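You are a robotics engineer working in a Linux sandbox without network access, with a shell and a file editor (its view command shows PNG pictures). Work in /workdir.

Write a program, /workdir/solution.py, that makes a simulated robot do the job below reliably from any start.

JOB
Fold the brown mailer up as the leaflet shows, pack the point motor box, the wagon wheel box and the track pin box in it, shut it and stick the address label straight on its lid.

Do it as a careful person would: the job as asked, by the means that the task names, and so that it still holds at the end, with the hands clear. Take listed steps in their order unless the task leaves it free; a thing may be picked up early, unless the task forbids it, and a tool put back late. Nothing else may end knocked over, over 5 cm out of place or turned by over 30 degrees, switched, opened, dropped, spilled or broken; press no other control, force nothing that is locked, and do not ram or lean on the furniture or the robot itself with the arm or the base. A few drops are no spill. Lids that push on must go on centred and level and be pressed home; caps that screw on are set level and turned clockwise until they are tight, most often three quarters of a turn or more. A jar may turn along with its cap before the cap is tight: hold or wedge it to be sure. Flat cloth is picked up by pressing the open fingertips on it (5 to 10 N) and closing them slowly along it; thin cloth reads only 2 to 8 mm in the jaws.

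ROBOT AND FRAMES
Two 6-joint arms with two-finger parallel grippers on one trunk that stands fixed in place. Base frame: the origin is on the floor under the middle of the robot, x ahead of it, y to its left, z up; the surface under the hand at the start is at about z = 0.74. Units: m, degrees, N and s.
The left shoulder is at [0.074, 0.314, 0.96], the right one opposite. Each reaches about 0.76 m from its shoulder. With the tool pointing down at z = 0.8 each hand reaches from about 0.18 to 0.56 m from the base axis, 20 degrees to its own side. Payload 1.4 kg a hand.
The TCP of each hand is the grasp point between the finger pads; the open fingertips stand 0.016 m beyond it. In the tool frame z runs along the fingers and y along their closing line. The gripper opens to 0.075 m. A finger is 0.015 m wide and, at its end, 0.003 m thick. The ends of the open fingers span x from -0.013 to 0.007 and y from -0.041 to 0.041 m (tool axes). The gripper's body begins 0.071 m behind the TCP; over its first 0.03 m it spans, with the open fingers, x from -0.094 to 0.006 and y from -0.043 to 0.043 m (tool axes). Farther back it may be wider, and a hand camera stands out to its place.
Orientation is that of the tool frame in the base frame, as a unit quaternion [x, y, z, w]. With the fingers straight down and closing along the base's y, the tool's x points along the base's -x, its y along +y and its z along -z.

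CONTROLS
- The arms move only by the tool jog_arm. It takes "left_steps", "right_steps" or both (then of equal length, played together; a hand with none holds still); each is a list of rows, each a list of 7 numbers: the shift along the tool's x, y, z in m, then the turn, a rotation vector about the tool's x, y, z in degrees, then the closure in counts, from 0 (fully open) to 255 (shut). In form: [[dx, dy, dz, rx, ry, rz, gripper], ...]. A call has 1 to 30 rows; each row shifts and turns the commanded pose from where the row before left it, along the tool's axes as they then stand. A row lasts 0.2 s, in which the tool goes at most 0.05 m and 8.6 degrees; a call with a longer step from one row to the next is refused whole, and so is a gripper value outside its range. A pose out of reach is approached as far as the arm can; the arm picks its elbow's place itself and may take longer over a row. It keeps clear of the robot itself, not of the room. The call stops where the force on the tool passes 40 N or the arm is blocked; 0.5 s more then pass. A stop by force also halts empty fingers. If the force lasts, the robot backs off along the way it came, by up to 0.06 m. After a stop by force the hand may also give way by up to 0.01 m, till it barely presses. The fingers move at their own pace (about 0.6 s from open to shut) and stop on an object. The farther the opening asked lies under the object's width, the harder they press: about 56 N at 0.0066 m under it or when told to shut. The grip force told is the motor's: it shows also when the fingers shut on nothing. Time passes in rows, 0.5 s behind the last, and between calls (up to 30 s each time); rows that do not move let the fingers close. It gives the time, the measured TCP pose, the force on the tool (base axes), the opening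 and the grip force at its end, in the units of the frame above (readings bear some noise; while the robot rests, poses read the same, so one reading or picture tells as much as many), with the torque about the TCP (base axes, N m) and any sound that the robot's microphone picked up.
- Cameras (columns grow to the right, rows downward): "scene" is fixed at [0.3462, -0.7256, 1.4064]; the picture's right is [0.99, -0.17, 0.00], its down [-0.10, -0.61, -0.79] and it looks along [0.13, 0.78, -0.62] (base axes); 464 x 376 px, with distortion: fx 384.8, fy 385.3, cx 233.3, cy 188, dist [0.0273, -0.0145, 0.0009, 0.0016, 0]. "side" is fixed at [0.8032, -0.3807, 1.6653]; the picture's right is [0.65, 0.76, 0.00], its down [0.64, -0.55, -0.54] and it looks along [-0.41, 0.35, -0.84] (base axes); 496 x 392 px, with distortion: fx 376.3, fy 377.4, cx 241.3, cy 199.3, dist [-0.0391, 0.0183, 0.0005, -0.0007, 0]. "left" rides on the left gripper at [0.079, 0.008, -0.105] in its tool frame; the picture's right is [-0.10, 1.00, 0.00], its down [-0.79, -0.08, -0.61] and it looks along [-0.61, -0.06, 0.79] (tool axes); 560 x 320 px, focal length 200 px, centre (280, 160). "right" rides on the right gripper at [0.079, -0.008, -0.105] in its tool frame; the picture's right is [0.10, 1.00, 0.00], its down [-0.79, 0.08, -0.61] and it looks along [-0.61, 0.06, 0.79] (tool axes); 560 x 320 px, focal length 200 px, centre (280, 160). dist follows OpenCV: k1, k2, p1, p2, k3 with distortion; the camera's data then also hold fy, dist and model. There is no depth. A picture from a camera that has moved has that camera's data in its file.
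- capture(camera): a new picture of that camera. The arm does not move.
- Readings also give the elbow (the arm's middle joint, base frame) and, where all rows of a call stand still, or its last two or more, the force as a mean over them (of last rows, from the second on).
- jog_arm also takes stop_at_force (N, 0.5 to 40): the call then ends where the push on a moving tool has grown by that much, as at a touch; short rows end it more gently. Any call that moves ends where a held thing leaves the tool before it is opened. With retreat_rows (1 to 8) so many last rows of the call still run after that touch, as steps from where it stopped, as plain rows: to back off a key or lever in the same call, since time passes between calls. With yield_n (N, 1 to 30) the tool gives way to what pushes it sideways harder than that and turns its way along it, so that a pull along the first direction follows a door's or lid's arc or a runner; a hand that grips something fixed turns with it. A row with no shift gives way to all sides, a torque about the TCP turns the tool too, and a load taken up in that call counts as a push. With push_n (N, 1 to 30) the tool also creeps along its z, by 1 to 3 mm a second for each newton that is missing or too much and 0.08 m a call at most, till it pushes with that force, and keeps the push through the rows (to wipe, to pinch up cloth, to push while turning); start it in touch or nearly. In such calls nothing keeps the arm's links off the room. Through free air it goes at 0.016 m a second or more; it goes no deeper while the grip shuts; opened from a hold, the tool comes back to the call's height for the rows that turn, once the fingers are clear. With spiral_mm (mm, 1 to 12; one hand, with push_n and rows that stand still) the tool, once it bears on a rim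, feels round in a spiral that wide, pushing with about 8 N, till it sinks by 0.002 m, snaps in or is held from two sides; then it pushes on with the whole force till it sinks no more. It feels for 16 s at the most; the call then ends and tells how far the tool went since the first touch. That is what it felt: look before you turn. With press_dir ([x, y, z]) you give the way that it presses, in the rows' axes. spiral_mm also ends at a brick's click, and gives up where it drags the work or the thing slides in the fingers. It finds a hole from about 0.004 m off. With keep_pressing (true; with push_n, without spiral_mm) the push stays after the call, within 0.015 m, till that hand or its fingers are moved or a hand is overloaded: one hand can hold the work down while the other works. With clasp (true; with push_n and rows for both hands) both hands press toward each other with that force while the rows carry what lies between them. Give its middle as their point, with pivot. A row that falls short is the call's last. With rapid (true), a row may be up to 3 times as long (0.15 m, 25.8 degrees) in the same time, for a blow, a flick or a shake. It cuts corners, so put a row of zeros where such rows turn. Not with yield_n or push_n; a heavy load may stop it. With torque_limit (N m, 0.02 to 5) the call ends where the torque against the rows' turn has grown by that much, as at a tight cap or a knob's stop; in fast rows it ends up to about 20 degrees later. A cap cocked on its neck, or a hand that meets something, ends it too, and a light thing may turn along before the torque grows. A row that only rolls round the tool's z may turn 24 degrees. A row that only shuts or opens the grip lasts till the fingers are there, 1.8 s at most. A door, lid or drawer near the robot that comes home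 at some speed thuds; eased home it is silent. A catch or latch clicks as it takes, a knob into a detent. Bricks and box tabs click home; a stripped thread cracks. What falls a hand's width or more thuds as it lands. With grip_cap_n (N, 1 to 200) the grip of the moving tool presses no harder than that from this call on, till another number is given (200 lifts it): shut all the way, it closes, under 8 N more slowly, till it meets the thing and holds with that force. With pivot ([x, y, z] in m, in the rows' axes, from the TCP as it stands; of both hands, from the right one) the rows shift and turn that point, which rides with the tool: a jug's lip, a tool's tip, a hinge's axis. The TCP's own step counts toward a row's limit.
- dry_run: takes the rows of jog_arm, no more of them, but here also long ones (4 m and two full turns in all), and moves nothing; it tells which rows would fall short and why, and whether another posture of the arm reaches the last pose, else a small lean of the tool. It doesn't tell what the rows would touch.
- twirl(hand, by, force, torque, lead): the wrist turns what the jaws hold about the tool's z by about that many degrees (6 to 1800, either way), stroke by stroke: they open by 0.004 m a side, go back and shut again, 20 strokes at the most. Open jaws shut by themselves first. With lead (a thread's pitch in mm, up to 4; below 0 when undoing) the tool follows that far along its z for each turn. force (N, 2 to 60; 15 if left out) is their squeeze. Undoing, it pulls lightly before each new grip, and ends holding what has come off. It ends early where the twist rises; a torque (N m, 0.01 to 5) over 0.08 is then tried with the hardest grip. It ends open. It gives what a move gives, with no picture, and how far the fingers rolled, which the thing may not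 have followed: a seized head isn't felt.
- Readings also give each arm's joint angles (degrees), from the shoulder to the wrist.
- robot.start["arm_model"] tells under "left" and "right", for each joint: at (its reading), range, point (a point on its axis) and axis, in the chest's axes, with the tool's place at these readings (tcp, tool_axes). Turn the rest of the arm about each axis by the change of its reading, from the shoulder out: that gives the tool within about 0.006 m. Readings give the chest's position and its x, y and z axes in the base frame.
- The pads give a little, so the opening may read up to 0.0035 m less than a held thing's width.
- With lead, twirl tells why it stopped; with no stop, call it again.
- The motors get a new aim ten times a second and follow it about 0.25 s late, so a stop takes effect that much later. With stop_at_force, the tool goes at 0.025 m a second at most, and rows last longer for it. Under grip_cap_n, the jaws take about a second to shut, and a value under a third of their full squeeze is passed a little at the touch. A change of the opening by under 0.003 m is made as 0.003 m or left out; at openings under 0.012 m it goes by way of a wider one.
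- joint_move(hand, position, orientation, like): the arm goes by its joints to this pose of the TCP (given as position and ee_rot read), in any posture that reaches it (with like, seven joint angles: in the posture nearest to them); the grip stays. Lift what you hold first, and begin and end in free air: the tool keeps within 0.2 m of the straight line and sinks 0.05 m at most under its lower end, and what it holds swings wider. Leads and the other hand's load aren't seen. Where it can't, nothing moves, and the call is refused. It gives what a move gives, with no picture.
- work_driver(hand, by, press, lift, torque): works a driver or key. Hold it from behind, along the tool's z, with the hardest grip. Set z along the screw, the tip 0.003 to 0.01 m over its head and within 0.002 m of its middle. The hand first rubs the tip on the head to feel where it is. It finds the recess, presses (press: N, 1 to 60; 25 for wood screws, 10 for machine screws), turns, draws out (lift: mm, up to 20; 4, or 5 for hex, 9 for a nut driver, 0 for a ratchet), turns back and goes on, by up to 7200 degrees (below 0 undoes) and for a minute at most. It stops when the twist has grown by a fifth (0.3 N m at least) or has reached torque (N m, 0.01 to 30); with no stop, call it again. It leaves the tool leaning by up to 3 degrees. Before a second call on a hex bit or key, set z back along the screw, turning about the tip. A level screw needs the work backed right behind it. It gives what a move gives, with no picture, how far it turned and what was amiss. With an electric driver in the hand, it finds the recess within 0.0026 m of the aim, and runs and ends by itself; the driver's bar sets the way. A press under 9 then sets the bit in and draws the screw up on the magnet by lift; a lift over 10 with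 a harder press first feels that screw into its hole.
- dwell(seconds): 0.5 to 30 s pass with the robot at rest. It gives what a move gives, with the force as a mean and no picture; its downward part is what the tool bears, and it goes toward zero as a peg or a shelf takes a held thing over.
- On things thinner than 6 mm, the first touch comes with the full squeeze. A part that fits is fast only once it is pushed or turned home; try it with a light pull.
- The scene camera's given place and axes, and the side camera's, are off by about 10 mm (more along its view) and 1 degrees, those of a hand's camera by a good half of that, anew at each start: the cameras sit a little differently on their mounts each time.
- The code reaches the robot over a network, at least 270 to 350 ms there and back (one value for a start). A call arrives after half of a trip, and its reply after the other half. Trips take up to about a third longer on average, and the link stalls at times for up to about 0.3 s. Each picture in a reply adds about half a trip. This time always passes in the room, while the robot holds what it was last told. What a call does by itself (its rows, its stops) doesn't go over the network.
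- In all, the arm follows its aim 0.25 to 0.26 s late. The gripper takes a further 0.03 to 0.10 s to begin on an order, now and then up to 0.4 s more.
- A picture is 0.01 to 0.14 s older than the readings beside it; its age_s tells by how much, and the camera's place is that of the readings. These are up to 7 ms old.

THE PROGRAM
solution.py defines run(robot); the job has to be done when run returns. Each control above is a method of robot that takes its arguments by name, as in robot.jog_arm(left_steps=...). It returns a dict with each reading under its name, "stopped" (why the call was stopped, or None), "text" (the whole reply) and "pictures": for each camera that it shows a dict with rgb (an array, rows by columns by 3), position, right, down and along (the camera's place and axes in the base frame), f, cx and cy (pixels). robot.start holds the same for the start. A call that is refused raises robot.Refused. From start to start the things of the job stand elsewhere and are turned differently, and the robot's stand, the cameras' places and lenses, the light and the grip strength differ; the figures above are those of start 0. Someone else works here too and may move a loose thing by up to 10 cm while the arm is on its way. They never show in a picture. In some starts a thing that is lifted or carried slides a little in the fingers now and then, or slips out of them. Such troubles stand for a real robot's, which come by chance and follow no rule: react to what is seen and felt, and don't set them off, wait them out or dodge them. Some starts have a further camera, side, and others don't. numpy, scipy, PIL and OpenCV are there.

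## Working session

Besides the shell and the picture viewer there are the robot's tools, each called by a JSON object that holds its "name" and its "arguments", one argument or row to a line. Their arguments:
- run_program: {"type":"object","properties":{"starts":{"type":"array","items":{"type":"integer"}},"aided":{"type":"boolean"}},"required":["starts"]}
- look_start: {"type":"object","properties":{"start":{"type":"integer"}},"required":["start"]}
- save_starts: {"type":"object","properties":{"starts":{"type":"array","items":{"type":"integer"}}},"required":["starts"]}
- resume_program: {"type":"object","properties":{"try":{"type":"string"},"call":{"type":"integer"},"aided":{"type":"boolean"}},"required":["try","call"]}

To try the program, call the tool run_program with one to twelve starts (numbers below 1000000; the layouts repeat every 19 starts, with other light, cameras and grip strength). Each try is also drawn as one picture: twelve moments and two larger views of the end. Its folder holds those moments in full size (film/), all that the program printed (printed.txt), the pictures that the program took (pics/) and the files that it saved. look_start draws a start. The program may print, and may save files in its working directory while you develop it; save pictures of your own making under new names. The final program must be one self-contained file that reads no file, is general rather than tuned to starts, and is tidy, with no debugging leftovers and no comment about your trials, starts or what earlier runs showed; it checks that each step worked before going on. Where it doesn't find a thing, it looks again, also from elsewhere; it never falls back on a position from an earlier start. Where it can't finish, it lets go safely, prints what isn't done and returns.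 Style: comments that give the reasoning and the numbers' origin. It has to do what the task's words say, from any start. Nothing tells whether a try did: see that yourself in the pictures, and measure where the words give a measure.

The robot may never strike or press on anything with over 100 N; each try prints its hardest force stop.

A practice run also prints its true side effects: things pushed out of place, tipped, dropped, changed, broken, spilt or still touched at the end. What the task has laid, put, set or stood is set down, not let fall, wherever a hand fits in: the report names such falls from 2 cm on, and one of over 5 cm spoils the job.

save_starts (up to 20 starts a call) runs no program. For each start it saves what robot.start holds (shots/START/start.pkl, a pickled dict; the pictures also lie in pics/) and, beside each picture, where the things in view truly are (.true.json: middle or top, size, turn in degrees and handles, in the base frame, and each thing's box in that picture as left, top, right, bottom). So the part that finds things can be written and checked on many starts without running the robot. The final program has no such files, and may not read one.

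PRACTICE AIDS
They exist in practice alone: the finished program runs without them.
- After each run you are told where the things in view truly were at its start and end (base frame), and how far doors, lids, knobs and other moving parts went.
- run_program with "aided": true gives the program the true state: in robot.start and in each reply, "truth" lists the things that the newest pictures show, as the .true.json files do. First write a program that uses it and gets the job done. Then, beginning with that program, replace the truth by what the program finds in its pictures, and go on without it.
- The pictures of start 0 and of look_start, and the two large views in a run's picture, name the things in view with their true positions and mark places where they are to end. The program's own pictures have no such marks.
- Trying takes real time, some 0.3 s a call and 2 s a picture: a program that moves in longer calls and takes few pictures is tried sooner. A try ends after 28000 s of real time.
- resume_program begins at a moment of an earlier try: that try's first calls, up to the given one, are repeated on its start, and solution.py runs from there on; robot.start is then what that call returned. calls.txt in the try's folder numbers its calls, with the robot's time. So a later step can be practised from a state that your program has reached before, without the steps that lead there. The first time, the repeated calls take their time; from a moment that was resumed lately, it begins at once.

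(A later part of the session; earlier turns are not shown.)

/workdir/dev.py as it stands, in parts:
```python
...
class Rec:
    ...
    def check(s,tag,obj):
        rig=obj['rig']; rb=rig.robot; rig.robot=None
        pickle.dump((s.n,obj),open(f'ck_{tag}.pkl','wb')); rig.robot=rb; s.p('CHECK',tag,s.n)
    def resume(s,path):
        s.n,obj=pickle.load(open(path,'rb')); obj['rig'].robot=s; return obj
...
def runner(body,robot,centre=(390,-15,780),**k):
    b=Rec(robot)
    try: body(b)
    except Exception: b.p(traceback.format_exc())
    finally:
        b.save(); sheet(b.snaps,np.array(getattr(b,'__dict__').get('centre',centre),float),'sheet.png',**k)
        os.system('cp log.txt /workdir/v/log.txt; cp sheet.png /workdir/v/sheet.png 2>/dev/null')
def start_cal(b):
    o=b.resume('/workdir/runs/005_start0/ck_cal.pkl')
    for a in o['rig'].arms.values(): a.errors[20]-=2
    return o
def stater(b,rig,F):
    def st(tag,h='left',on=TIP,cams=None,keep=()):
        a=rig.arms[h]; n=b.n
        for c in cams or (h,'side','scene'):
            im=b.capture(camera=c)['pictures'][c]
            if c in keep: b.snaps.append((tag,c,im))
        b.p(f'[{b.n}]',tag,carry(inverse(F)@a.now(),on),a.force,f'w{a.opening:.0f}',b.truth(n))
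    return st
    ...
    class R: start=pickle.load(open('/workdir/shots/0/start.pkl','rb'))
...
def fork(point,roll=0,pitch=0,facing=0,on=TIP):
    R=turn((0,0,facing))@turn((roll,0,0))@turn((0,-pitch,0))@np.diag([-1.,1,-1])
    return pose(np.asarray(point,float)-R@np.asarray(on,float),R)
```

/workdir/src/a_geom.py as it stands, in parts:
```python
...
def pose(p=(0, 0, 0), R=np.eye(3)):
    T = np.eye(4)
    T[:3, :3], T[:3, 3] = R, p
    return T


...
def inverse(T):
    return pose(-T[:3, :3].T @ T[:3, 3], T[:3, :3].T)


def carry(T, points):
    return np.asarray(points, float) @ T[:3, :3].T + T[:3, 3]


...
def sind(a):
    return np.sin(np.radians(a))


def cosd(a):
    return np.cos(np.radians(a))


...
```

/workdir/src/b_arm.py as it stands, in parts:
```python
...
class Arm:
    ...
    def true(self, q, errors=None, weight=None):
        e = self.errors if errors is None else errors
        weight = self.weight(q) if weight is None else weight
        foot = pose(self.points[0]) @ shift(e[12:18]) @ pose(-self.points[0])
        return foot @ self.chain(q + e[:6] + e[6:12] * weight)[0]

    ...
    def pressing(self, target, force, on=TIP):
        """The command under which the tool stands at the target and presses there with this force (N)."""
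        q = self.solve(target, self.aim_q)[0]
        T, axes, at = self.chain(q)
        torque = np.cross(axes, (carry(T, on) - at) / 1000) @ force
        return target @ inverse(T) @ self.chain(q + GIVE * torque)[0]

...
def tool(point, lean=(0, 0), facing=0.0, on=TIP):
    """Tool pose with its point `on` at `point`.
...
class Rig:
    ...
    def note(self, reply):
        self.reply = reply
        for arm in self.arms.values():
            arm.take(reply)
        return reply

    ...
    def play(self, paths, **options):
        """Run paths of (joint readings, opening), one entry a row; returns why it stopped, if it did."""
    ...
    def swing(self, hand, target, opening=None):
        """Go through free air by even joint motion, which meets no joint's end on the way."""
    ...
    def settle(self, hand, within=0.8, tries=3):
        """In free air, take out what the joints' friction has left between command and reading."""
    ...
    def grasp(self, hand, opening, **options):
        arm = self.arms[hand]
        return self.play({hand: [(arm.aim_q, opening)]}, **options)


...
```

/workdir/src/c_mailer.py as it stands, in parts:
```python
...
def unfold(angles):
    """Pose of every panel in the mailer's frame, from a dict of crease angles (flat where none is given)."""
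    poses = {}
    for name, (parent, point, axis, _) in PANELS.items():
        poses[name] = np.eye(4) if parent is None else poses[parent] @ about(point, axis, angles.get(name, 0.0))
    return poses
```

{"name": "resume_program", "arguments": {
  "try": "005_start0",
  "call": 88,
  "aided": true
}}

```text
start 0: the program ran to its end; ended at 165 s after 34 calls; force stops 0; side effects: parcel is still touched; picture: runs/023_start0/film.png
truly, at the start (base frame, m): brown mailer middle [0.381, -0.015, 0.741], turned -89.0 degrees; point motor box middle [0.573, 0.393, 0.754], turned -5.0 degrees; brown mailer inside top [0.385, -0.015, 0.743], turned -89.0 degrees; wagon wheel box middle [0.565, 0.311, 0.754], turned -5.0 degrees; track pin box middle [0.557, 0.229, 0.754], turned -5.0 degrees; address label middle [0.507, -0.368, 0.815], turned -97.0 degrees; brown mailer right front ear middle [0.291, -0.131, 0.741], turned to -0.0 degrees (shut 90.0, open 0.0); brown mailer front wall middle [0.288, -0.016, 0.741], turned to 0.0 degrees (shut 90.0, open 0.0); brown mailer right outer wall middle [0.382, -0.145, 0.741], turned to -0.0 degrees (shut 90.0, open 0.0); brown mailer right wall top middle [0.383, -0.185, 0.741], turned to 0.0 degrees (shut 90.0, open 0.0); brown mailer right inner wall middle [0.383, -0.224, 0.741], turned to 0.0 degrees (shut 90.0, open 0.0); brown mailer right back ear middle [0.474, -0.13, 0.741], turned to 0.0 degrees (shut 90.0, open 0.0); brown mailer back wall middle [0.474, -0.014, 0.741], turned to -0.0 degrees (shut 90.0, open 0.0); brown mailer left front ear middle [0.288, 0.099, 0.741], turned to -0.0 degrees (shut 90.0, open 0.0); brown mailer left outer wall middle [0.38, 0.115, 0.741], turned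 to -0.0 degrees (shut 90.0, open 0.0); brown mailer left back ear middle [0.472, 0.101, 0.741], turned to 0.0 degrees (shut 90.0, open 0.0)
truly, at the end (base frame, m): brown mailer middle [0.381, -0.015, 0.741], turned -90.0 degrees; point motor box middle [0.573, 0.393, 0.754], turned -5.0 degrees; brown mailer inside top [0.385, -0.015, 0.743], turned -90.0 degrees; wagon wheel box middle [0.565, 0.311, 0.754], turned -5.0 degrees; track pin box middle [0.557, 0.229, 0.754], turned -5.0 degrees; address label middle [0.507, -0.368, 0.815], turned -97.0 degrees; brown mailer right outer wall middle [0.382, -0.145, 0.742], turned to 0.0 degrees (shut 90.0, open 0.0); brown mailer front wall middle [0.289, -0.015, 0.742], turned to 0.0 degrees (shut 90.0, open 0.0); brown mailer back wall middle [0.475, -0.014, 0.741], turned to 0.0 degrees (shut 90.0, open 0.0); brown mailer right front ear middle [0.291, -0.131, 0.742], turned to 0.0 degrees (shut 90.0, open 0.0); brown mailer right back ear middle [0.474, -0.129, 0.742], turned to 0.0 degrees (shut 90.0, open 0.0); brown mailer right wall top middle [0.383, -0.185, 0.742], turned to -0.0 degrees (shut 90.0, open 0.0); brown mailer left outer wall middle [0.38, 0.115, 0.742], turned to 0.2 degrees (shut 90.0, open 0.0); brown mailer right inner wall middle [0.383, -0.224, 0.742], turned to -0.0 degrees (shut 90.0, open 0.0); brown mailer left back ear middle [0.472, 0.101, 0.742], turned to 0.0 degrees (shut 90.0, open 0.0); brown mailer left wall top middle [0.38, 0.155, 0.742], turned to 0.1 degrees (shut 90.0, open 0.0)
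truly, parts that move: brown mailer right front ear turns from 90 (shut) to 0 (open) degrees: -0 at the start, -0 to -0 on the way, 0 at the end; brown mailer front wall turns from 90 (shut) to 0 (open) degrees: 0 at the start, 0 to 0 on the way, 0 at the end; brown mailer right outer wall turns from 90 (shut) to 0 (open) degrees: -0 at the start, -0 to -0 on the way, 0 at the end; brown mailer right wall top turns from 90 (shut) to 0 (open) degrees: 0 at the start, 0 to 0 on the way, -0 at the end; brown mailer right inner wall turns from 90 (shut) to 0 (open) degrees: 0 at the start, 0 to 0 on the way, -0 at the end; brown mailer right back ear turns from 90 (shut) to 0 (open) degrees: 0 at the start, 0 to 0 on the way, 0 at the end; brown mailer back wall turns from 90 (shut) to 0 (open) degrees: -0 at the start, -0 to -0 on the way, 0 at the end; brown mailer left front ear turns from 90 (shut) to 0 (open) degrees: -0 at the start, -0 to -0 on the way, 0 at the end
```

```bash
cd /workdir; cat v/log.txt
```

```text
[92] hold [ -9.2 -34.1   0.8] [-0.6 -7.5 27.3] w0 M=[381, -15, 741],1,t0
[99] down [  1.3 250.7   1. ] [-0.9  0.8  5. ] w30 M=[381, -15, 741],1,t0
[101] in [  0.7 242.5   2. ] [-0.2  5.8  3.3] w30 M=[381, -15, 741],1,t0
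[104] t5 [  0.6 242.1  22.1] [-1.   2.4 -0.7] w30 LOwall=4 LIwall=3 LWtop=4 M=[381, -15, 741],1,t0
[106] t9 [ -0.2 228.9  39.5] [-0.7 -1.1  1.1] w30 M=[381, -15, 741],1,t0
[108] t12 [ -0.4 220.3  45.2] [-2. -1.  0.] w30 M=[381, -15, 741],1,t0
[110] t15 [ -1.4 209.9  48.4] [ 0.8  0.1 -0.6] w30 M=[381, -15, 741],1,t0
[113] pinch [  0.4 207.5  54.5] [-1.  -0.7  0.7] w0 M=[381, -15, 741],0,t0
[116] a30 [ -0.1 195.9  78.5] [ 1.3  1.  -0.9] w0 M=[381, -15, 741],0,t0
[119] a60 [  1.4 145.5 121.3] [-1.5  0.8 -0.3] w0 M=[381, -15, 741],0,t0
[122] a90 [  2.3  79.9 129.8] [-2.5  0.7 -0.1] w0 M=[381, -15, 741],0,t0
Traceback (most recent call last):
  File "/workdir/dev.py", line 55, in runner
    try: body(b)
         ~~~~^^^
  File "solution.py", line 25, in body
    rig.go(h,G(a-10,8),G(a,8),speed=60); st(f'a{a}',h,cams=(h,'side'))
    ~~~~~~^^^^^^^^^^^^^^^^^^^^^^^^^^^^^
  File "/workdir/src/b_arm.py", line 258, in go
    return self.play({hand: self.plan(hand, keys, speed, on=on, slack=slack)}, **options)
                            ~~~~~~~~~^^^^^^^^^^^^^^^^^^^^^^^^^^^^^^^^^^^^^^^
  File "/workdir/src/b_arm.py", line 241, in plan
    raise Trouble(f"the {hand} hand cannot reach {np.round(target[:3, 3])}, by {miss:.0f} mm")
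lib.Trouble: the left hand cannot reach [377.  50. 868.], by 11 mm
```

```bash
cd /workdir
cat > solution.py <<'E'
import sys; sys.path.insert(0,'/workdir')
from dev import *
def body(b):
    o=start_cal(b); rig=o['rig']; M=o['M']; F=M.frame; st=stater(b,rig,F); L,R=rig.arms['left'],rig.arms['right']
    T=lambda z:F@tool((0,-30,z),(15,30),0)
    rig.swing('right',T(60),0); rig.go('right',T(12)); rig.go('right',R.pressing(T(3),-UP*25),speed=30); st('hold','right',cams=('right',))
    h='left'; ON=np.array([3,30,16.]); X=0
    def edge(a,t,d=0,z=0):
        U=unfold({'left outer':a,'left top':t,'left inner':t})['left inner']
        return carry(U,(X,244-d,z)),U[:3,1],U[:3,2]
    P=lambda p,l=10,on=ON,pitch=0: F@fork(p,-l,pitch,0,on)
    W=lambda T,f,on=ON: L.pressing(T,F[:3,:3]@f,on)
    rig.swing(h,P((X,250,70)),60); rig.go(h,P((X,250,10))); rig.settle(h)
    rig.go(h,W(P((X,250,1)),(0,0,-4)),speed=20,on=ON); st('down',h,on=ON,cams=(h,))
    z0=carry(inverse(F)@L.now(),ON)[2]+0.1*L.force[2]
    rig.go(h,W(P((X,244,z0)),(0,-8,-3)),speed=30,on=ON); st('in',h,on=ON,cams=(h,))
    def A(t,f=6):
        p,al,n=edge(.5*t,t); return W(P(p+UP*z0,10+t*.3),-np.interp(t,(5,20),(f,2))*al+.7*n)
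    rig.go(h,A(1,8),speed=10,on=ON)
    for t in (8,16,24,32,40):
        rig.go(h,A(t-4),A(t),speed=30,on=ON); st(f't{t}',h,on=ON,cams=(h,),keep=(h,) if t==24 else ())
    rig.go(h,P(edge(20,40)[0]+(0,60,40),30),on=ON); st('off',h,on=ON,keep=('side',))
    b.check('peeled',o)
    a0=b.T['left outer wall']['now']; t0=(b.T['left inner wall']['now']+b.T['left wall top']['now'])/2
    G=lambda a,t,d=25,pitch=0: P(edge(a,t,d,1.5)[0]+UP*z0,min(90-a-2*t,50),TIP,pitch)
    rig.go(h,(G(a0,t0)@pose((0,0,-45)),40),G(a0,t0)); rig.grasp(h,0); st('pinch',h,cams=(h,),keep=(h,))
    for a in (30,60,90,105):
        rig.go(h,G(a-10,5,pitch=10),G(a,5,pitch=10),speed=60,slack=15); st(f'a{a}',h,cams=(h,'side'))
    rig.go(h,G(90,8),G(75,8),G(60,8),speed=80); rig.grasp(h,30); rig.go(h,G(60,8)@pose((0,0,-45))); st('free',h,keep=('side','scene'))
    b.check('up',o)
def run(robot): runner(body,robot)
E
```

```text
(no output)
```

{"name": "resume_program", "arguments": {
  "try": "005_start0",
  "call": 88,
  "aided": true
}}

```text
start 0: the program ran to its end; ended at 183 s after 49 calls; force stops 1, the hardest at 40 N; side effects: parcel is still touched; picture: runs/024_start0/film.png
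truly, at the start (base frame, m): brown mailer middle [0.381, -0.015, 0.741], turned -89.0 degrees; point motor box middle [0.573, 0.393, 0.754], turned -5.0 degrees; brown mailer inside top [0.385, -0.015, 0.743], turned -89.0 degrees; wagon wheel box middle [0.565, 0.311, 0.754], turned -5.0 degrees; track pin box middle [0.557, 0.229, 0.754], turned -5.0 degrees; address label middle [0.507, -0.368, 0.815], turned -97.0 degrees; brown mailer right front ear middle [0.291, -0.131, 0.741], turned to -0.0 degrees (shut 90.0, open 0.0); brown mailer front wall middle [0.288, -0.016, 0.741], turned to 0.0 degrees (shut 90.0, open 0.0); brown mailer right outer wall middle [0.382, -0.145, 0.741], turned to -0.0 degrees (shut 90.0, open 0.0); brown mailer right wall top middle [0.383, -0.185, 0.741], turned to 0.0 degrees (shut 90.0, open 0.0); brown mailer right inner wall middle [0.383, -0.224, 0.741], turned to 0.0 degrees (shut 90.0, open 0.0); brown mailer right back ear middle [0.474, -0.13, 0.741], turned to 0.0 degrees (shut 90.0, open 0.0); brown mailer back wall middle [0.474, -0.014, 0.741], turned to -0.0 degrees (shut 90.0, open 0.0); brown mailer left front ear middle [0.288, 0.099, 0.741], turned to -0.0 degrees (shut 90.0, open 0.0); brown mailer left outer wall middle [0.38, 0.115, 0.741], turned to -0.0 degrees (shut 90.0, open 0.0); brown mailer left back ear middle [0.472, 0.101, 0.741], turned to 0.0 degrees (shut 90.0, open 0.0)
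truly, at the end (base frame, m): brown mailer middle [0.382, -0.015, 0.741], turned -89.0 degrees; point motor box middle [0.573, 0.393, 0.754], turned -5.0 degrees; brown mailer inside top [0.386, -0.015, 0.743], turned -89.0 degrees; wagon wheel box middle [0.565, 0.311, 0.754], turned -5.0 degrees; track pin box middle [0.557, 0.229, 0.754], turned -5.0 degrees; address label middle [0.507, -0.368, 0.815], turned -97.0 degrees; brown mailer right outer wall middle [0.383, -0.145, 0.742], turned to 0.0 degrees (shut 90.0, open 0.0); brown mailer front wall middle [0.289, -0.016, 0.742], turned to 0.0 degrees (shut 90.0, open 0.0); brown mailer back wall middle [0.475, -0.014, 0.741], turned to 0.0 degrees (shut 90.0, open 0.0); brown mailer right front ear middle [0.291, -0.131, 0.742], turned to 0.0 degrees (shut 90.0, open 0.0); brown mailer right back ear middle [0.474, -0.129, 0.742], turned to 0.0 degrees (shut 90.0, open 0.0); brown mailer right wall top middle [0.383, -0.185, 0.742], turned to -0.0 degrees (shut 90.0, open 0.0); brown mailer left outer wall middle [0.381, 0.115, 0.742], turned to 0.5 degrees (shut 90.0, open 0.0); brown mailer left wall top middle [0.38, 0.155, 0.742], turned to -0.1 degrees (shut 90.0, open 0.0); brown mailer right inner wall middle [0.384, -0.224, 0.742], turned to -0.0 degrees (shut 90.0, open 0.0); brown mailer left front ear middle [0.289, 0.099, 0.742], turned to 0.0 degrees (shut 90.0, open 0.0)
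truly, parts that move: brown mailer right front ear turns from 90 (shut) to 0 (open) degrees: -0 at the start, -0 to -0 on the way, 0 at the end; brown mailer front wall turns from 90 (shut) to 0 (open) degrees: 0 at the start, 0 to 0 on the way, 0 at the end; brown mailer right outer wall turns from 90 (shut) to 0 (open) degrees: -0 at the start, -0 to 0.1 on the way, 0 at the end; brown mailer right wall top turns from 90 (shut) to 0 (open) degrees: 0 at the start, 0 to 0 on the way, -0 at the end; brown mailer right inner wall turns from 90 (shut) to 0 (open) degrees: 0 at the start, 0 to 0 on the way, -0 at the end; brown mailer right back ear turns from 90 (shut) to 0 (open) degrees: 0 at the start, 0 to 0 on the way, 0 at the end; brown mailer back wall turns from 90 (shut) to 0 (open) degrees: -0 at the start, -0 to -0 on the way, 0 at the end; brown mailer left front ear turns from 90 (shut) to 0 (open) degrees: -0 at the start, -0 to -0 on the way, 0 at the end
```

```bash
cd /workdir; cat v/log.txt
```

```text
[92] hold [ -9.2 -34.1   0.8] [-0.6 -7.5 27.3] w0 M=[381, -15, 741],1,t0
[99] down [  1.2 250.4   1.1] [0.1 0.7 3. ] w60 M=[381, -15, 741],1,t0
[101] in [  1.4 242.5   1.6] [-1.1  6.6  2. ] w60 M=[381, -15, 741],1,t0
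[104] t8 [  1.3 240.4  29.9] [ 1.2  2.4 -0.8] w60 LOwall=6 LIwall=5 LWtop=5 M=[381, -15, 741],1,t0
[106] t16 [  0.7 224.2  58.3] [ 0.3  0.6 -1.3] w60 M=[381, -15, 741],1,t0
[108] t24 [  1.5 205.5  82.3] [-1.1  0.7 -0.6] w60 M=[381, -15, 741],1,t0
[110] t32 [  0.7 182.2  96.8] [-1.6  0.4 -0.3] w60 M=[381, -15, 741],0,t0
[112] t40 [  0.3 157.2 103.9] [-0.2  0.7  0.3] w60 M=[381, -15, 741],0,t0
[116] off [  1.6 216.5 141. ] [-0.5 -0.1 -0.2] w60 M=[381, -15, 741],0,t0
CHECK peeled 116
   STOP 117 stopped in row 8 (left hand): the force on the tool passed its limit at 40 N (the readings are from after the 
[119] pinch [  2.  234.6  16.7] [1.2 0.5 0.7] w0 M=[382, -15, 741],1,t0
[122] a30 [ -0.5 196.8  69.7] [ 1.6 -0.5 -0.2] w0 M=[382, -15, 741],1,t0
[125] a60 [ -1.3 147.3 112.6] [-0.3 -0.1 -0.5] w0 M=[382, -15, 741],1,t0
[128] a90 [ -2.1  83.7 126.9] [-1.5  1.5  0.7] w0 M=[382, -15, 741],1,t0
[131] a105 [ -2.3  52.7 120.1] [-1.1  1.   0.3] w0 M=[382, -15, 741],1,t0
[137] free [ -1.  155.6 157.1] [-0.8  0.8 -0.3] w30 M=[382, -15, 741],1,t0
CHECK up 137
```

```bash
cd /workdir
sed -i 's/p,al,n=edge(.5\*t,t); return W(P(p+UP\*z0,10+t\*.3),-np.interp(t,(5,20),(f,2))\*al+.7\*n)/p,al,n=edge(0,t); return W(P(p+UP*z0,10+t*.3),-f*al+.7*n)/; s/edge(20,40)\[0\]+(0,60,40)/edge(0,40)[0]+(0,60,30)/' solution.py; sed -i "s/^    a0=b.T/    assert b.T['left inner wall']['now']>8\n    a0=b.T/" solution.py; grep -n "edge(0" solution.py
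```

```text
18:        p,al,n=edge(0,t); return W(P(p+UP*z0,10+t*.3),-f*al+.7*n)
22:    rig.go(h,P(edge(0,40)[0]+(0,60,30),30),on=ON); st('off',h,on=ON,keep=('side',))
```

{"name": "resume_program", "arguments": {
  "try": "005_start0",
  "call": 88,
  "aided": true
}}

```text
start 0: the program ran to its end; ended at 159 s after 28 calls; force stops 0; side effects: parcel is still touched; picture: runs/025_start0/film.png
truly, at the start (base frame, m): brown mailer middle [0.381, -0.015, 0.741], turned -89.0 degrees; point motor box middle [0.573, 0.393, 0.754], turned -5.0 degrees; brown mailer inside top [0.385, -0.015, 0.743], turned -89.0 degrees; wagon wheel box middle [0.565, 0.311, 0.754], turned -5.0 degrees; track pin box middle [0.557, 0.229, 0.754], turned -5.0 degrees; address label middle [0.507, -0.368, 0.815], turned -97.0 degrees; brown mailer right front ear middle [0.291, -0.131, 0.741], turned to -0.0 degrees (shut 90.0, open 0.0); brown mailer front wall middle [0.288, -0.016, 0.741], turned to 0.0 degrees (shut 90.0, open 0.0); brown mailer right outer wall middle [0.382, -0.145, 0.741], turned to -0.0 degrees (shut 90.0, open 0.0); brown mailer right wall top middle [0.383, -0.185, 0.741], turned to 0.0 degrees (shut 90.0, open 0.0); brown mailer right inner wall middle [0.383, -0.224, 0.741], turned to 0.0 degrees (shut 90.0, open 0.0); brown mailer right back ear middle [0.474, -0.13, 0.741], turned to 0.0 degrees (shut 90.0, open 0.0); brown mailer back wall middle [0.474, -0.014, 0.741], turned to -0.0 degrees (shut 90.0, open 0.0); brown mailer left front ear middle [0.288, 0.099, 0.741], turned to -0.0 degrees (shut 90.0, open 0.0); brown mailer left outer wall middle [0.38, 0.115, 0.741], turned to -0.0 degrees (shut 90.0, open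 0.0); brown mailer left back ear middle [0.472, 0.101, 0.741], turned to 0.0 degrees (shut 90.0, open 0.0)
truly, at the end (base frame, m): brown mailer middle [0.381, -0.015, 0.741], turned -90.0 degrees; point motor box middle [0.573, 0.393, 0.754], turned -5.0 degrees; brown mailer inside top [0.385, -0.015, 0.743], turned -90.0 degrees; wagon wheel box middle [0.565, 0.311, 0.754], turned -5.0 degrees; track pin box middle [0.557, 0.229, 0.754], turned -5.0 degrees; address label middle [0.507, -0.368, 0.815], turned -97.0 degrees; brown mailer right outer wall middle [0.382, -0.145, 0.742], turned to 0.0 degrees (shut 90.0, open 0.0); brown mailer front wall middle [0.289, -0.016, 0.742], turned to 0.0 degrees (shut 90.0, open 0.0); brown mailer back wall middle [0.475, -0.014, 0.741], turned to 0.0 degrees (shut 90.0, open 0.0); brown mailer right front ear middle [0.291, -0.131, 0.742], turned to 0.0 degrees (shut 90.0, open 0.0); brown mailer left inner wall middle [0.38, 0.192, 0.755], turned to 2.2 degrees (shut 90.0, open 0.0); brown mailer right back ear middle [0.474, -0.129, 0.742], turned to 0.0 degrees (shut 90.0, open 0.0); brown mailer right wall top middle [0.383, -0.185, 0.742], turned to -0.0 degrees (shut 90.0, open 0.0); brown mailer left wall top middle [0.38, 0.155, 0.742], turned to 15.8 degrees (shut 90.0, open 0.0); brown mailer left outer wall middle [0.38, 0.115, 0.742], turned to 0.0 degrees (shut 90.0, open 0.0); brown mailer right inner wall middle [0.383, -0.224, 0.742], turned to -0.0 degrees (shut 90.0, open 0.0)
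truly, parts that move: brown mailer right front ear turns from 90 (shut) to 0 (open) degrees: -0 at the start, -0 to -0 on the way, 0 at the end; brown mailer front wall turns from 90 (shut) to 0 (open) degrees: 0 at the start, 0 to 0 on the way, 0 at the end; brown mailer right outer wall turns from 90 (shut) to 0 (open) degrees: -0 at the start, -0 to -0 on the way, 0 at the end; brown mailer right wall top turns from 90 (shut) to 0 (open) degrees: 0 at the start, 0 to 0 on the way, -0 at the end; brown mailer right inner wall turns from 90 (shut) to 0 (open) degrees: 0 at the start, 0 to 0 on the way, -0 at the end; brown mailer right back ear turns from 90 (shut) to 0 (open) degrees: 0 at the start, 0 to 0 on the way, 0 at the end; brown mailer back wall turns from 90 (shut) to 0 (open) degrees: -0 at the start, -0 to -0 on the way, 0 at the end; brown mailer left front ear turns from 90 (shut) to 0 (open) degrees: -0 at the start, -0 to -0 on the way, 0 at the end
```

```bash
cd /workdir; cat v/log.txt
```

```text
[92] hold [ -9.4 -34.    0.8] [-0.3 -7.1 27.8] w0 M=[381, -15, 741],1,t0
[99] down [ -0.1 250.6   1.1] [ 2.1 -0.2  5.9] w60 M=[381, -15, 741],1,t0
[101] in [ -0.  242.5   1.6] [-0.3  5.4  1.6] w60 M=[381, -15, 741],1,t0
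[104] t8 [ -0.1 242.4  19.2] [ 0.9  2.6 -0.8] w60 LOwall=4 LIwall=3 LWtop=3 M=[381, -15, 741],1,t0
[106] t16 [ -0.4 236.7  38.8] [-0.5  4.3 -0.4] w60 LOwall=6 LIwall=9 LWtop=9 M=[381, -15, 741],1,t0
[108] t24 [ -0.3 228.7  53.4] [-0.3  5.   0.5] w60 LOwall=6 LIwall=15 LWtop=15 M=[381, -15, 741],1,t0
[110] t32 [ -0.3 210.9  65.5] [-1.1  3.   0.9] w60 LIwall=17 LWtop=39 M=[381, -15, 741],0,t0
[112] t40 [ -0.3 187.9  74. ] [ 0.9  0.4 -0.3] w60 LIwall=2 LWtop=16 M=[381, -15, 741],0,t0
[116] off [  0.9 247.7 102.9] [-0.6 -1.   0.1] w60 LIwall=2 LWtop=16 M=[381, -15, 741],0,t0
CHECK peeled 116
Traceback (most recent call last):
  File "/workdir/dev.py", line 55, in runner
    try: body(b)
         ~~~~^^^
  File "solution.py", line 24, in body
    assert b.T['left inner wall']['now']>8
           ^^^^^^^^^^^^^^^^^^^^^^^^^^^^^^^
AssertionError
```

```bash
cd /workdir; cat > solution.py <<'E'
import sys; sys.path.insert(0,'/workdir')
from dev import *
def body(b):
    o=b.resume('/workdir/runs/025_start0/ck_peeled.pkl'); rig=o['rig']; M=o['M']; F=M.frame; st=stater(b,rig,F); L,R=rig.arms['left'],rig.arms['right']
    h='left'; ON=np.array([3,15,16.]); X=0; z0=1.2
    def edge(a,t,d=0,z=0):
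        U=unfold({'left outer':a,'left top':t,'left inner':t})['left inner']
        return carry(U,(X,244-d,z)),U[:3,1],U[:3,2]
    P=lambda p,l=10,on=ON,pitch=0: F@fork(p,-l,pitch,0,on)
    G=lambda a,t,d=25,pitch=0,on=TIP: P(edge(a,t,d,1.5)[0]+UP*z0,min(90-a-2*t,50),on,pitch)
    rig.go(h,(P((X,262,40),50),30),P((X,255,6),50),P((X,222,5),50),on=ON); st('under',h,on=ON,cams=(h,),keep=(h,))
    rig.go(h,G(10,15,on=ON),(G(10,15),0),speed=40); rig.grasp(h,0); st('pinch',h,cams=(h,),keep=(h,))
    for a in (30,60,90,105):
        rig.go(h,G(a-10,5,pitch=10),G(a,5,pitch=10),speed=60,slack=15); st(f'a{a}',h,cams=(h,'side'))
    rig.go(h,G(90,8),G(75,8),G(60,8),speed=80); rig.grasp(h,30); rig.go(h,G(60,8)@pose((0,0,-45))); st('free',h,keep=('side',))
    b.check('up',o)
    # second pass
    def wall(a,r=62): return carry(unfold({'left outer':a})['left outer'],(X,HALF_Y+r,0))+UP*z0
    K=lambda p,l,w,pitch=15: (F@fork(p,-l,pitch,0,(3,w/2,16)),w)
    rig.go(h,K((X,200,110),50,0),K(wall(20,80),50,0),K(wall(30),50,0)); st('below',h,cams=(h,))
    rig.go(h,*[K(wall(a),50,0) for a in (45,60,75,90)],speed=60); st('upright',h,keep=('side',))
    for l,w,r in ((50,40,62),(35,60,62),(15,55,60),(0,50,55),(0,40,35),(0,22,25)):
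        rig.go(h,K(wall(90,r),l,w),speed=40); st(f'roll{l},{w}',h,on=(3,w/2,16),cams=(h,'side'),keep=('side',) if w in (60,50,22) else ())
    b.check('roll',o)
    rig.go(h,K(wall(90,25),0,12),speed=20); st('12',h,cams=(h,'side'))
    rig.play({h:[(L.aim_q,0)]}); st('shut',h,cams=(h,'side'),keep=(h,))
    rig.grasp(h,40); st('opened',h,cams=(h,'side'),keep=('side',))
def run(robot): runner(body,robot,size=250)
E
```

```text
(no output)
```

{"name": "resume_program", "arguments": {
  "try": "025_start0",
  "call": 116,
  "aided": true
}}

```text
start 0: the program ran to its end; ended at 212 s after 56 calls; force stops 0; side effects: parcel is still touched; parcel left side is still touched; picture: runs/026_start0/film.png
truly, at the start (base frame, m): brown mailer middle [0.381, -0.015, 0.741], turned -89.0 degrees; point motor box middle [0.573, 0.393, 0.754], turned -5.0 degrees; brown mailer inside top [0.385, -0.015, 0.743], turned -89.0 degrees; wagon wheel box middle [0.565, 0.311, 0.754], turned -5.0 degrees; track pin box middle [0.557, 0.229, 0.754], turned -5.0 degrees; address label middle [0.507, -0.368, 0.815], turned -97.0 degrees; brown mailer right front ear middle [0.291, -0.131, 0.741], turned to -0.0 degrees (shut 90.0, open 0.0); brown mailer front wall middle [0.288, -0.016, 0.741], turned to 0.0 degrees (shut 90.0, open 0.0); brown mailer right outer wall middle [0.382, -0.145, 0.741], turned to -0.0 degrees (shut 90.0, open 0.0); brown mailer right wall top middle [0.383, -0.185, 0.741], turned to 0.0 degrees (shut 90.0, open 0.0); brown mailer right inner wall middle [0.383, -0.224, 0.741], turned to 0.0 degrees (shut 90.0, open 0.0); brown mailer right back ear middle [0.474, -0.13, 0.741], turned to 0.0 degrees (shut 90.0, open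 0.0); brown mailer back wall middle [0.474, -0.014, 0.741], turned to -0.0 degrees (shut 90.0, open 0.0); brown mailer left front ear middle [0.288, 0.099, 0.741], turned to -0.0 degrees (shut 90.0, open 0.0); brown mailer left outer wall middle [0.38, 0.115, 0.741], turned to -0.0 degrees (shut 90.0, open 0.0); brown mailer left back ear middle [0.472, 0.101, 0.741], turned to 0.0 degrees (shut 90.0, open 0.0)
truly, at the end (base frame, m): brown mailer middle [0.381, -0.01, 0.741], turned -89.0 degrees; point motor box middle [0.573, 0.393, 0.754], turned -5.0 degrees; brown mailer inside top [0.385, -0.01, 0.743], turned -89.0 degrees; wagon wheel box middle [0.565, 0.311, 0.754], turned -5.0 degrees; track pin box middle [0.557, 0.229, 0.754], turned -5.0 degrees; address label middle [0.507, -0.368, 0.815], turned -97.0 degrees; brown mailer left outer wall middle [0.38, 0.055, 0.766], turned to 138.8 degrees (shut 90.0, open 0.0); brown mailer left wall top middle [0.38, 0.025, 0.791], turned to 16.2 degrees (shut 90.0, open 0.0); brown mailer left inner wall middle [0.381, -0.011, 0.806], turned to 3.2 degrees (shut 90.0, open 0.0); brown mailer right outer wall middle [0.383, -0.14, 0.742], turned to 0.0 degrees (shut 90.0, open 0.0); brown mailer front wall middle [0.288, -0.012, 0.741], turned to 0.0 degrees (shut 90.0, open 0.0); brown mailer left back ear middle [0.47, 0.107, 0.742], turned to 0.0 degrees (shut 90.0, open 0.0); brown mailer left front ear middle [0.287, 0.103, 0.742], turned to 0.0 degrees (shut 90.0, open 0.0); brown mailer back wall middle [0.474, -0.009, 0.741], turned to 0.0 degrees (shut 90.0, open 0.0); brown mailer right front ear middle [0.291, -0.127, 0.742], turned to 0.0 degrees (shut 90.0, open 0.0); brown mailer right back ear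 middle [0.475, -0.124, 0.742], turned to 0.0 degrees (shut 90.0, open 0.0)
truly, parts that move: brown mailer right front ear turns from 90 (shut) to 0 (open) degrees: -0 at the start, -0 to -0 on the way, 0 at the end; brown mailer front wall turns from 90 (shut) to 0 (open) degrees: 0 at the start, 0 to 0.1 on the way, 0 at the end; brown mailer right outer wall turns from 90 (shut) to 0 (open) degrees: -0 at the start, -0 to -0 on the way, 0 at the end; brown mailer right wall top turns from 90 (shut) to 0 (open) degrees: 0 at the start, 0 to 0 on the way, -0 at the end; brown mailer right inner wall turns from 90 (shut) to 0 (open) degrees: 0 at the start, 0 to 0 on the way, -0 at the end; brown mailer right back ear turns from 90 (shut) to 0 (open) degrees: 0 at the start, 0 to 0 on the way, 0 at the end; brown mailer back wall turns from 90 (shut) to 0 (open) degrees: -0 at the start, -0.1 to -0 on the way, 0 at the end; brown mailer left front ear turns from 90 (shut) to 0 (open) degrees: -0 at the start, -0 to -0 on the way, 0 at the end
```

```bash
cd /workdir; cat v/log.txt
```

```text
[118] under [  0.3 225.7   4. ] [-0.9  0.  -0.1] w30 LIwall=2 LWtop=16 M=[381, -15, 741],0,t0
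[121] pinch [  1.1 208.4  47.5] [ 0.3  0.6 -0.1] w2 LIwall=7 LWtop=25 LOwall=9 M=[381, -15, 741],0,t0
[124] a30 [ -7.4 202.   66.1] [-0.2  2.2 -1.6] w2 LIwall=1 LWtop=16 LOwall=24 M=[378, -13, 741],3,t0
[127] a60 [ -6.9 152.7 112.8] [ 0.4  0.7 -3.8] w2 LWtop=12 LOwall=58 M=[378, -12, 741],3,t0
[130] a90 [ -4.2  89.5 126.7] [ 0.1  3.1 -4.3] w2 LWtop=12 LOwall=88 M=[378, -12, 742],3,t0
[133] a105 [ -3.1  58.  121.6] [-0.4  3.3  0. ] w2 LWtop=12 LOwall=103 M=[378, -12, 741],3,t0
[139] free [  1.7 155.6 156.9] [-0.2 -0.9 -0.9] w30 LIwall=4 LWtop=18 LOwall=51 M=[381, -10, 741],1,t0
CHECK up 139
[141] below [ -0.  147.9  32.6] [ 0.   0.2 -1. ] w0 LIwall=4 LWtop=18 LOwall=51 M=[381, -10, 741],1,t0
[145] upright [-1.1 97.7 61.9] [-0.4  0.1 -0.8] w0 LIwall=4 LWtop=18 LOwall=94 M=[381, -10, 741],1,t0
[148] roll50,40 [ 0.1 96.5 63. ] [ 0.8  1.1 -1.3] w40 LIwall=4 LWtop=18 LOwall=103 M=[381, -10, 741],1,t0
[151] roll35,60 [ 0.2 96.8 63.3] [ 0.9 -0.7 -0.9] w60 LIwall=5 LWtop=21 LOwall=111 M=[381, -10, 741],1,t0
[154] roll15,55 [ 2.4 93.  64.2] [-0.1  0.2  1.2] w55 LIwall=7 LWtop=25 LOwall=121 M=[381, -10, 741],1,t0
[157] roll0,50 [ 3.2 91.4 59. ] [-1.   0.7  1.2] w50 LIwall=6 LWtop=23 LOwall=134 M=[381, -10, 741],1,t0
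[160] roll0,40 [ 6.8 84.  45.1] [-0.9  1.5 16.1] w40 LIwall=5 LWtop=27 LOwall=142 M=[381, -10, 741],1,t0
[163] roll0,22 [ 5.8 69.1 40.8] [-3.  -0.1 25.5] w22 LIwall=5 LWtop=26 LOwall=143 M=[381, -10, 741],1,t0
CHECK roll 163
[166] 12 [ 5.5 54.7 42.8] [-3.8 -3.8 23.2] w12 LIwall=4 LWtop=26 LOwall=142 M=[381, -10, 741],1,t0
[169] shut [ 1.7 87.4 29.3] [-1.2 -1.5  9.7] w0 LIwall=3 LWtop=16 LOwall=119 M=[381, -10, 741],1,t0
[172] opened [-0.1 94.3 28.1] [-0.6  1.7  1.6] w40 LIwall=3 LWtop=16 LOwall=139 M=[381, -10, 741],1,t0
```

View /workdir/v/sheet.png

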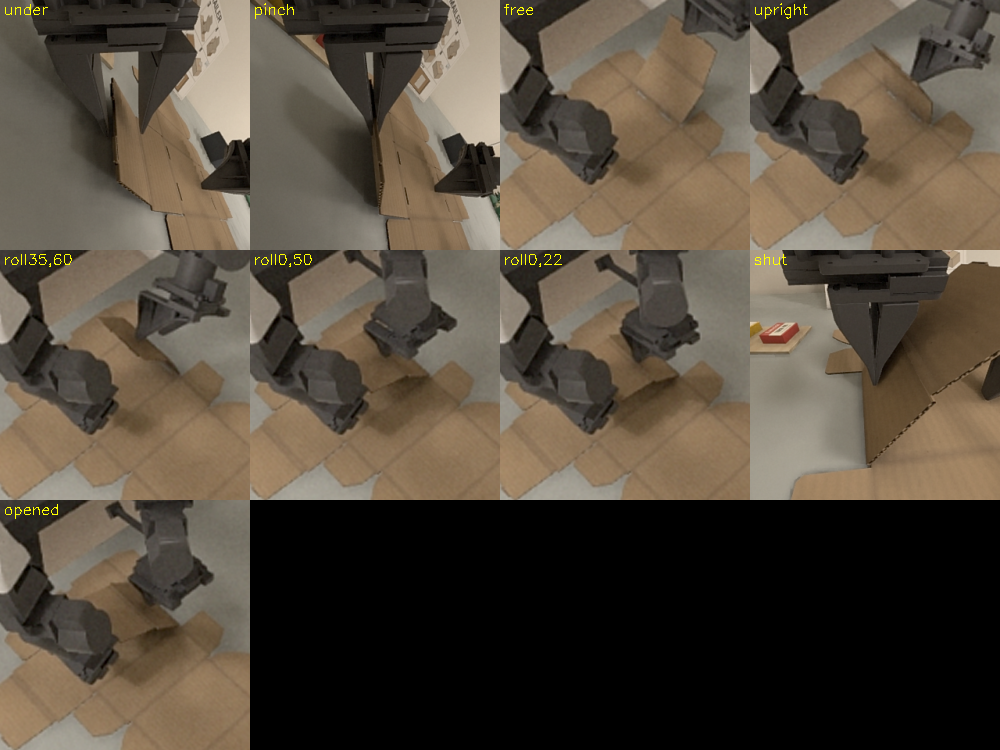

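```bash
cd /workdir
cat > ops.py <<'E'
from dev import *
class Ops:
    def __init__(s,b,o):
        s.b=b; s.o=o; s.rig=o['rig']; s.F=o.get('F',o['M'].frame); s.z0=1.2
    def st(s,tag,h,on=TIP,cams=None,keep=()):
        stater(s.b,s.rig,s.F)(tag,h,on,cams or (h,),keep)
    def W(s,h,T,f,on=TIP): return s.rig.arms[h].pressing(T,s.F[:3,:3]@f,on)
    def park(s,h,w=None):
        a=s.rig.arms[h]; T=a.true(a.aim_q); s.rig.go(h,pose((0,0,max(0,900-T[2,3])))@T,slack=30); s.rig.swing(h,tool((300,380*SIDE[h],950)),w)
    def hold(s,h,x,y=45,f=25):
        k=SIDE[h]; T=lambda z:s.F@tool((x,k*y,z),(12,-k*30),0)
        s.rig.swing(h,T(110),0); s.rig.go(h,T(12)); s.rig.go(h,s.W(h,T(3),-UP*f),speed=30)
    def lift(s,h,dz=100):
        a=s.rig.arms[h]; a.command,a.aim_q=a.read,a.q; s.rig.go(h,pose((0,0,dz))@a.now(),slack=30)
    def peel(s,h,x,y0,r,top=40,f=6,w=50):
        k=SIDE[h]; rig=s.rig; ON=np.array([3,w/2*k,16.])
        P=lambda y,z,l=10: s.F@fork((x,k*y,z),-k*l,0,0,ON)
        W=lambda T,fy,fz: s.W(h,T,(0,k*fy,fz),ON)
        rig.swing(h,P(y0+r+6,90),w); rig.go(h,P(y0+r+6,10)); rig.settle(h)
        rig.go(h,W(P(y0+r+6,1),0,-4),speed=20,on=ON)
        z0=carry(inverse(s.F)@rig.arms[h].now(),ON)[2]+0.1*rig.arms[h].force[2]
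        rig.go(h,W(P(y0+r,z0),-8,-3),speed=30,on=ON)
        A=lambda a,f=f,t=.6: W(P(y0+r*cosd(a),z0+r*sind(a),10+a*.15),-f*cosd(a)-t*sind(a),-f*sind(a)+t*cosd(a))
        rig.go(h,A(3,8),speed=10,on=ON); rig.go(h,*[A(a) for a in np.linspace(10,top,4)],speed=25,on=ON); s.st('peel',h,ON)
        rig.go(h,A(top-12),P(y0+r+15,r*sind(top-12)+5),speed=40,on=ON); s.st('  off',h,ON)
    def ear(s,h,x,top=170,w=50,wait=2):
        k=SIDE[h]; rig=s.rig; ON=np.array([3,w/2*k,16.])
        P=lambda y,z,l: s.F@fork((x,k*y,z+s.z0),-k*l,0,0,ON)
        def B(a):
            r=np.interp(a,(0,30,60),(46,42,40))
            return s.W(h,P(90+r*cosd(a)+1.5*sind(a),1.5+r*sind(a)-1.5*cosd(a),np.interp(a,(0,60,150),(35,25,0))),(0,-k*sind(a)*2,cosd(a)*2),ON)
        rig.go(h,P(152,15,35),P(150,2,35),P(136,2,35),on=ON,speed=60)
        rig.go(h,*[B(a) for a in range(20,top+1,15)],on=ON,speed=60); rig.note(s.b.dwell(seconds=wait)); s.st('ear',h,ON)
        rig.go(h,*[B(a) for a in range(top,50,-20)],P(150,45,25),P(150,90,10),on=ON); s.st('  off',h,ON)
E
cat > solution.py <<'E'
import sys; sys.path.insert(0,'/workdir')
from ops import *
def body(b):
    o=start_cal(b); s=Ops(b,o)
    for h,g in (('left','right'),('right','left')):
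        for x,wait in ((90,1),(-88,10)):
            s.hold(g,x); s.peel(h,x,90,52); s.ear(h,x,wait=wait); s.lift(g)
        s.park(h); s.park(g)
    s.st('end','left',cams=('side','scene'),keep=('side','scene'))
    b.check('ears',o)
def run(robot): runner(body,robot)
E
```

```text
(no output)
```

{"name": "resume_program", "arguments": {
  "try": "005_start0",
  "call": 88,
  "aided": true
}}

```text
start 0: the program ran to its end; ended at 305 s after 96 calls; force stops 0; side effects: none; picture: runs/027_start0/film.png
truly, at the start (base frame, m): brown mailer middle [0.381, -0.015, 0.741], turned -89.0 degrees; point motor box middle [0.573, 0.393, 0.754], turned -5.0 degrees; brown mailer inside top [0.385, -0.015, 0.743], turned -89.0 degrees; wagon wheel box middle [0.565, 0.311, 0.754], turned -5.0 degrees; track pin box middle [0.557, 0.229, 0.754], turned -5.0 degrees; address label middle [0.507, -0.368, 0.815], turned -97.0 degrees; brown mailer right front ear middle [0.291, -0.131, 0.741], turned to -0.0 degrees (shut 90.0, open 0.0); brown mailer front wall middle [0.288, -0.016, 0.741], turned to 0.0 degrees (shut 90.0, open 0.0); brown mailer right outer wall middle [0.382, -0.145, 0.741], turned to -0.0 degrees (shut 90.0, open 0.0); brown mailer right wall top middle [0.383, -0.185, 0.741], turned to 0.0 degrees (shut 90.0, open 0.0); brown mailer right inner wall middle [0.383, -0.224, 0.741], turned to 0.0 degrees (shut 90.0, open 0.0); brown mailer right back ear middle [0.474, -0.13, 0.741], turned to 0.0 degrees (shut 90.0, open 0.0); brown mailer back wall middle [0.474, -0.014, 0.741], turned to -0.0 degrees (shut 90.0, open 0.0); brown mailer left front ear middle [0.288, 0.099, 0.741], turned to -0.0 degrees (shut 90.0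, open 0.0); brown mailer left outer wall middle [0.38, 0.115, 0.741], turned to -0.0 degrees (shut 90.0, open 0.0); brown mailer left back ear middle [0.472, 0.101, 0.741], turned to 0.0 degrees (shut 90.0, open 0.0)
truly, at the end (base frame, m): brown mailer middle [0.375, 0.012, 0.742], turned -86.0 degrees; point motor box middle [0.573, 0.393, 0.754], turned -5.0 degrees; brown mailer inside top [0.379, 0.012, 0.743], turned -86.0 degrees; wagon wheel box middle [0.565, 0.311, 0.754], turned -5.0 degrees; track pin box middle [0.557, 0.229, 0.754], turned -5.0 degrees; address label middle [0.507, -0.368, 0.815], turned -97.0 degrees; brown mailer left inner wall middle [0.362, 0.22, 0.742], turned to 0.0 degrees (shut 90.0, open 0.0); brown mailer right inner wall middle [0.388, -0.197, 0.742], turned to 0.0 degrees (shut 90.0, open 0.0); label feeder middle [0.55, -0.373, 0.777], turned -97.0 degrees; brown mailer left wall top middle [0.365, 0.181, 0.742], turned to 0.0 degrees (shut 90.0, open 0.0); brown mailer right wall top middle [0.386, -0.158, 0.742], turned to 0.0 degrees (shut 90.0, open 0.0); brown mailer left outer wall middle [0.367, 0.141, 0.742], turned to 0.0 degrees (shut 90.0, open 0.0); brown mailer left front ear middle [0.277, 0.121, 0.742], turned to 0.2 degrees (shut 90.0, open 0.0); brown mailer right front ear middle [0.291, -0.109, 0.742], turned to 0.0 degrees (shut 90.0, open 0.0); brown mailer right outer wall middle [0.383, -0.118, 0.742], turned to 0.0 degrees (shut 90.0, open 0.0); order board middle [0.565, 0.313, 0.743], turned -5.0 degrees
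truly, parts that move: brown mailer right front ear turns from 90 (shut) to 0 (open) degrees: -0 at the start, -0 to -0 on the way, 0 at the end; brown mailer front wall turns from 90 (shut) to 0 (open) degrees: 0 at the start, 0 to 0 on the way, 0 at the end; brown mailer right outer wall turns from 90 (shut) to 0 (open) degrees: -0 at the start, -0 to -0 on the way, 0 at the end; brown mailer right wall top turns from 90 (shut) to 0 (open) degrees: 0 at the start, 0 to 0 on the way, 0 at the end; brown mailer right inner wall turns from 90 (shut) to 0 (open) degrees: 0 at the start, 0 to 0 on the way, 0 at the end; brown mailer right back ear turns from 90 (shut) to 0 (open) degrees: 0 at the start, 0 to 0.1 on the way, 0.1 at the end; brown mailer back wall turns from 90 (shut) to 0 (open) degrees: -0 at the start, -0 to -0 on the way, 0 at the end; brown mailer left front ear turns from 90 (shut) to 0 (open) degrees: -0 at the start, -0 to 0.2 on the way, 0.2 at the end
```

```bash
cd /workdir; cat v/log.txt
```

```text
[101] peel [ 89.6 122.4  32.5] [ 1.   0.2 -0.3] w50 LBear=3 M=[381, -15, 742],1,t0
[103]   off [ 88.2 156.9  26.8] [ 1.2 -0.3 -0.7] w50 LBear=3 M=[381, -15, 742],1,t0
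[107] ear [89.3 51.1 11.1] [-0.7  0.6  1.6] w50 LBear=172 M=[381, -15, 742],1,t0
[109]   off [ 89.2 149.3  92. ] [-2.2  1.   0.6] w50 LBear=97 M=[381, -15, 742],0,t0
   NOTE 112 right hand out of reach, appro row 4 (row 4: the arm would meet the robot's body; short by 0.011 m and 0.0 degrees)
   NOTE 113 right hand out of reach, appro row 1 (row 1: the arm would meet the robot's body; short by 0.006 m and 0.0 degrees)
[123] peel [-83.3 120.9  33.4] [ 1.  -1.  -0.9] w50 LBear=97 M=[384, -30, 742],2,t0
[125]   off [-87.7 155.9  27.3] [-0.2 -0.5 -1.2] w50 LBear=97 M=[384, -30, 742],2,t0
[129] ear [-87.4  48.4   9.7] [-0.5  0.7  0.2] w50 LBear=97 M=[384, -30, 742],2,t0
[131]   off [-89.7 150.4  89.1] [ 0.2 -0.4 -0.3] w50 LBear=97 M=[384, -30, 742],2,t0
[149] peel [  91.6 -119.9   37.8] [ 2.5  0.5 -0.7] w50 LBear=143 M=[379, 7, 742],3,t0
[151]   off [  90.4 -155.5   31.4] [ 1.6 -0.1 -0.8] w50 LBear=143 M=[379, 7, 742],3,t0
[155] ear [ 92.9 -49.   14.6] [-2.  -1.3  0.4] w50 LBear=143 M=[379, 7, 742],3,t0
[157]   off [  90.1 -151.1   92.4] [ 1.3 -0.1 -0.2] w50 LBear=143 M=[379, 7, 742],3,t0
   NOTE 160 left hand out of reach, approa row 4 (row 4: the arm would meet the robot's body; short by 0.009 m and 0.0 degrees)
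   NOTE 161 left hand out of reach, approa row 1 (row 1: the arm would meet the robot's body; short by 0.003 m and 0.0 degrees)
[169] peel [ -86.3 -122.9   34.9] [-0.4  0.5 -0.3] w50 LBear=97 M=[375, 12, 742],4,t0
[171]   off [ -89.2 -156.8   28.4] [-0.4  0.1 -0.4] w50 LBear=97 M=[375, 12, 742],4,t0
[175] ear [-88.8 -50.   10.3] [-0.4 -0.6  0.3] w50 LBear=97 M=[375, 12, 742],4,t0
[177]   off [ -89.1 -151.    90.7] [ 0.8  0.9 -0.5] w50 LBear=97 M=[375, 12, 742],4,t0
[184] end [-75.5 398.8 210.2] [-1.9 -0.5 -0.4] w0 M=[375, 12, 742],4,t0
CHECK ears 184
```

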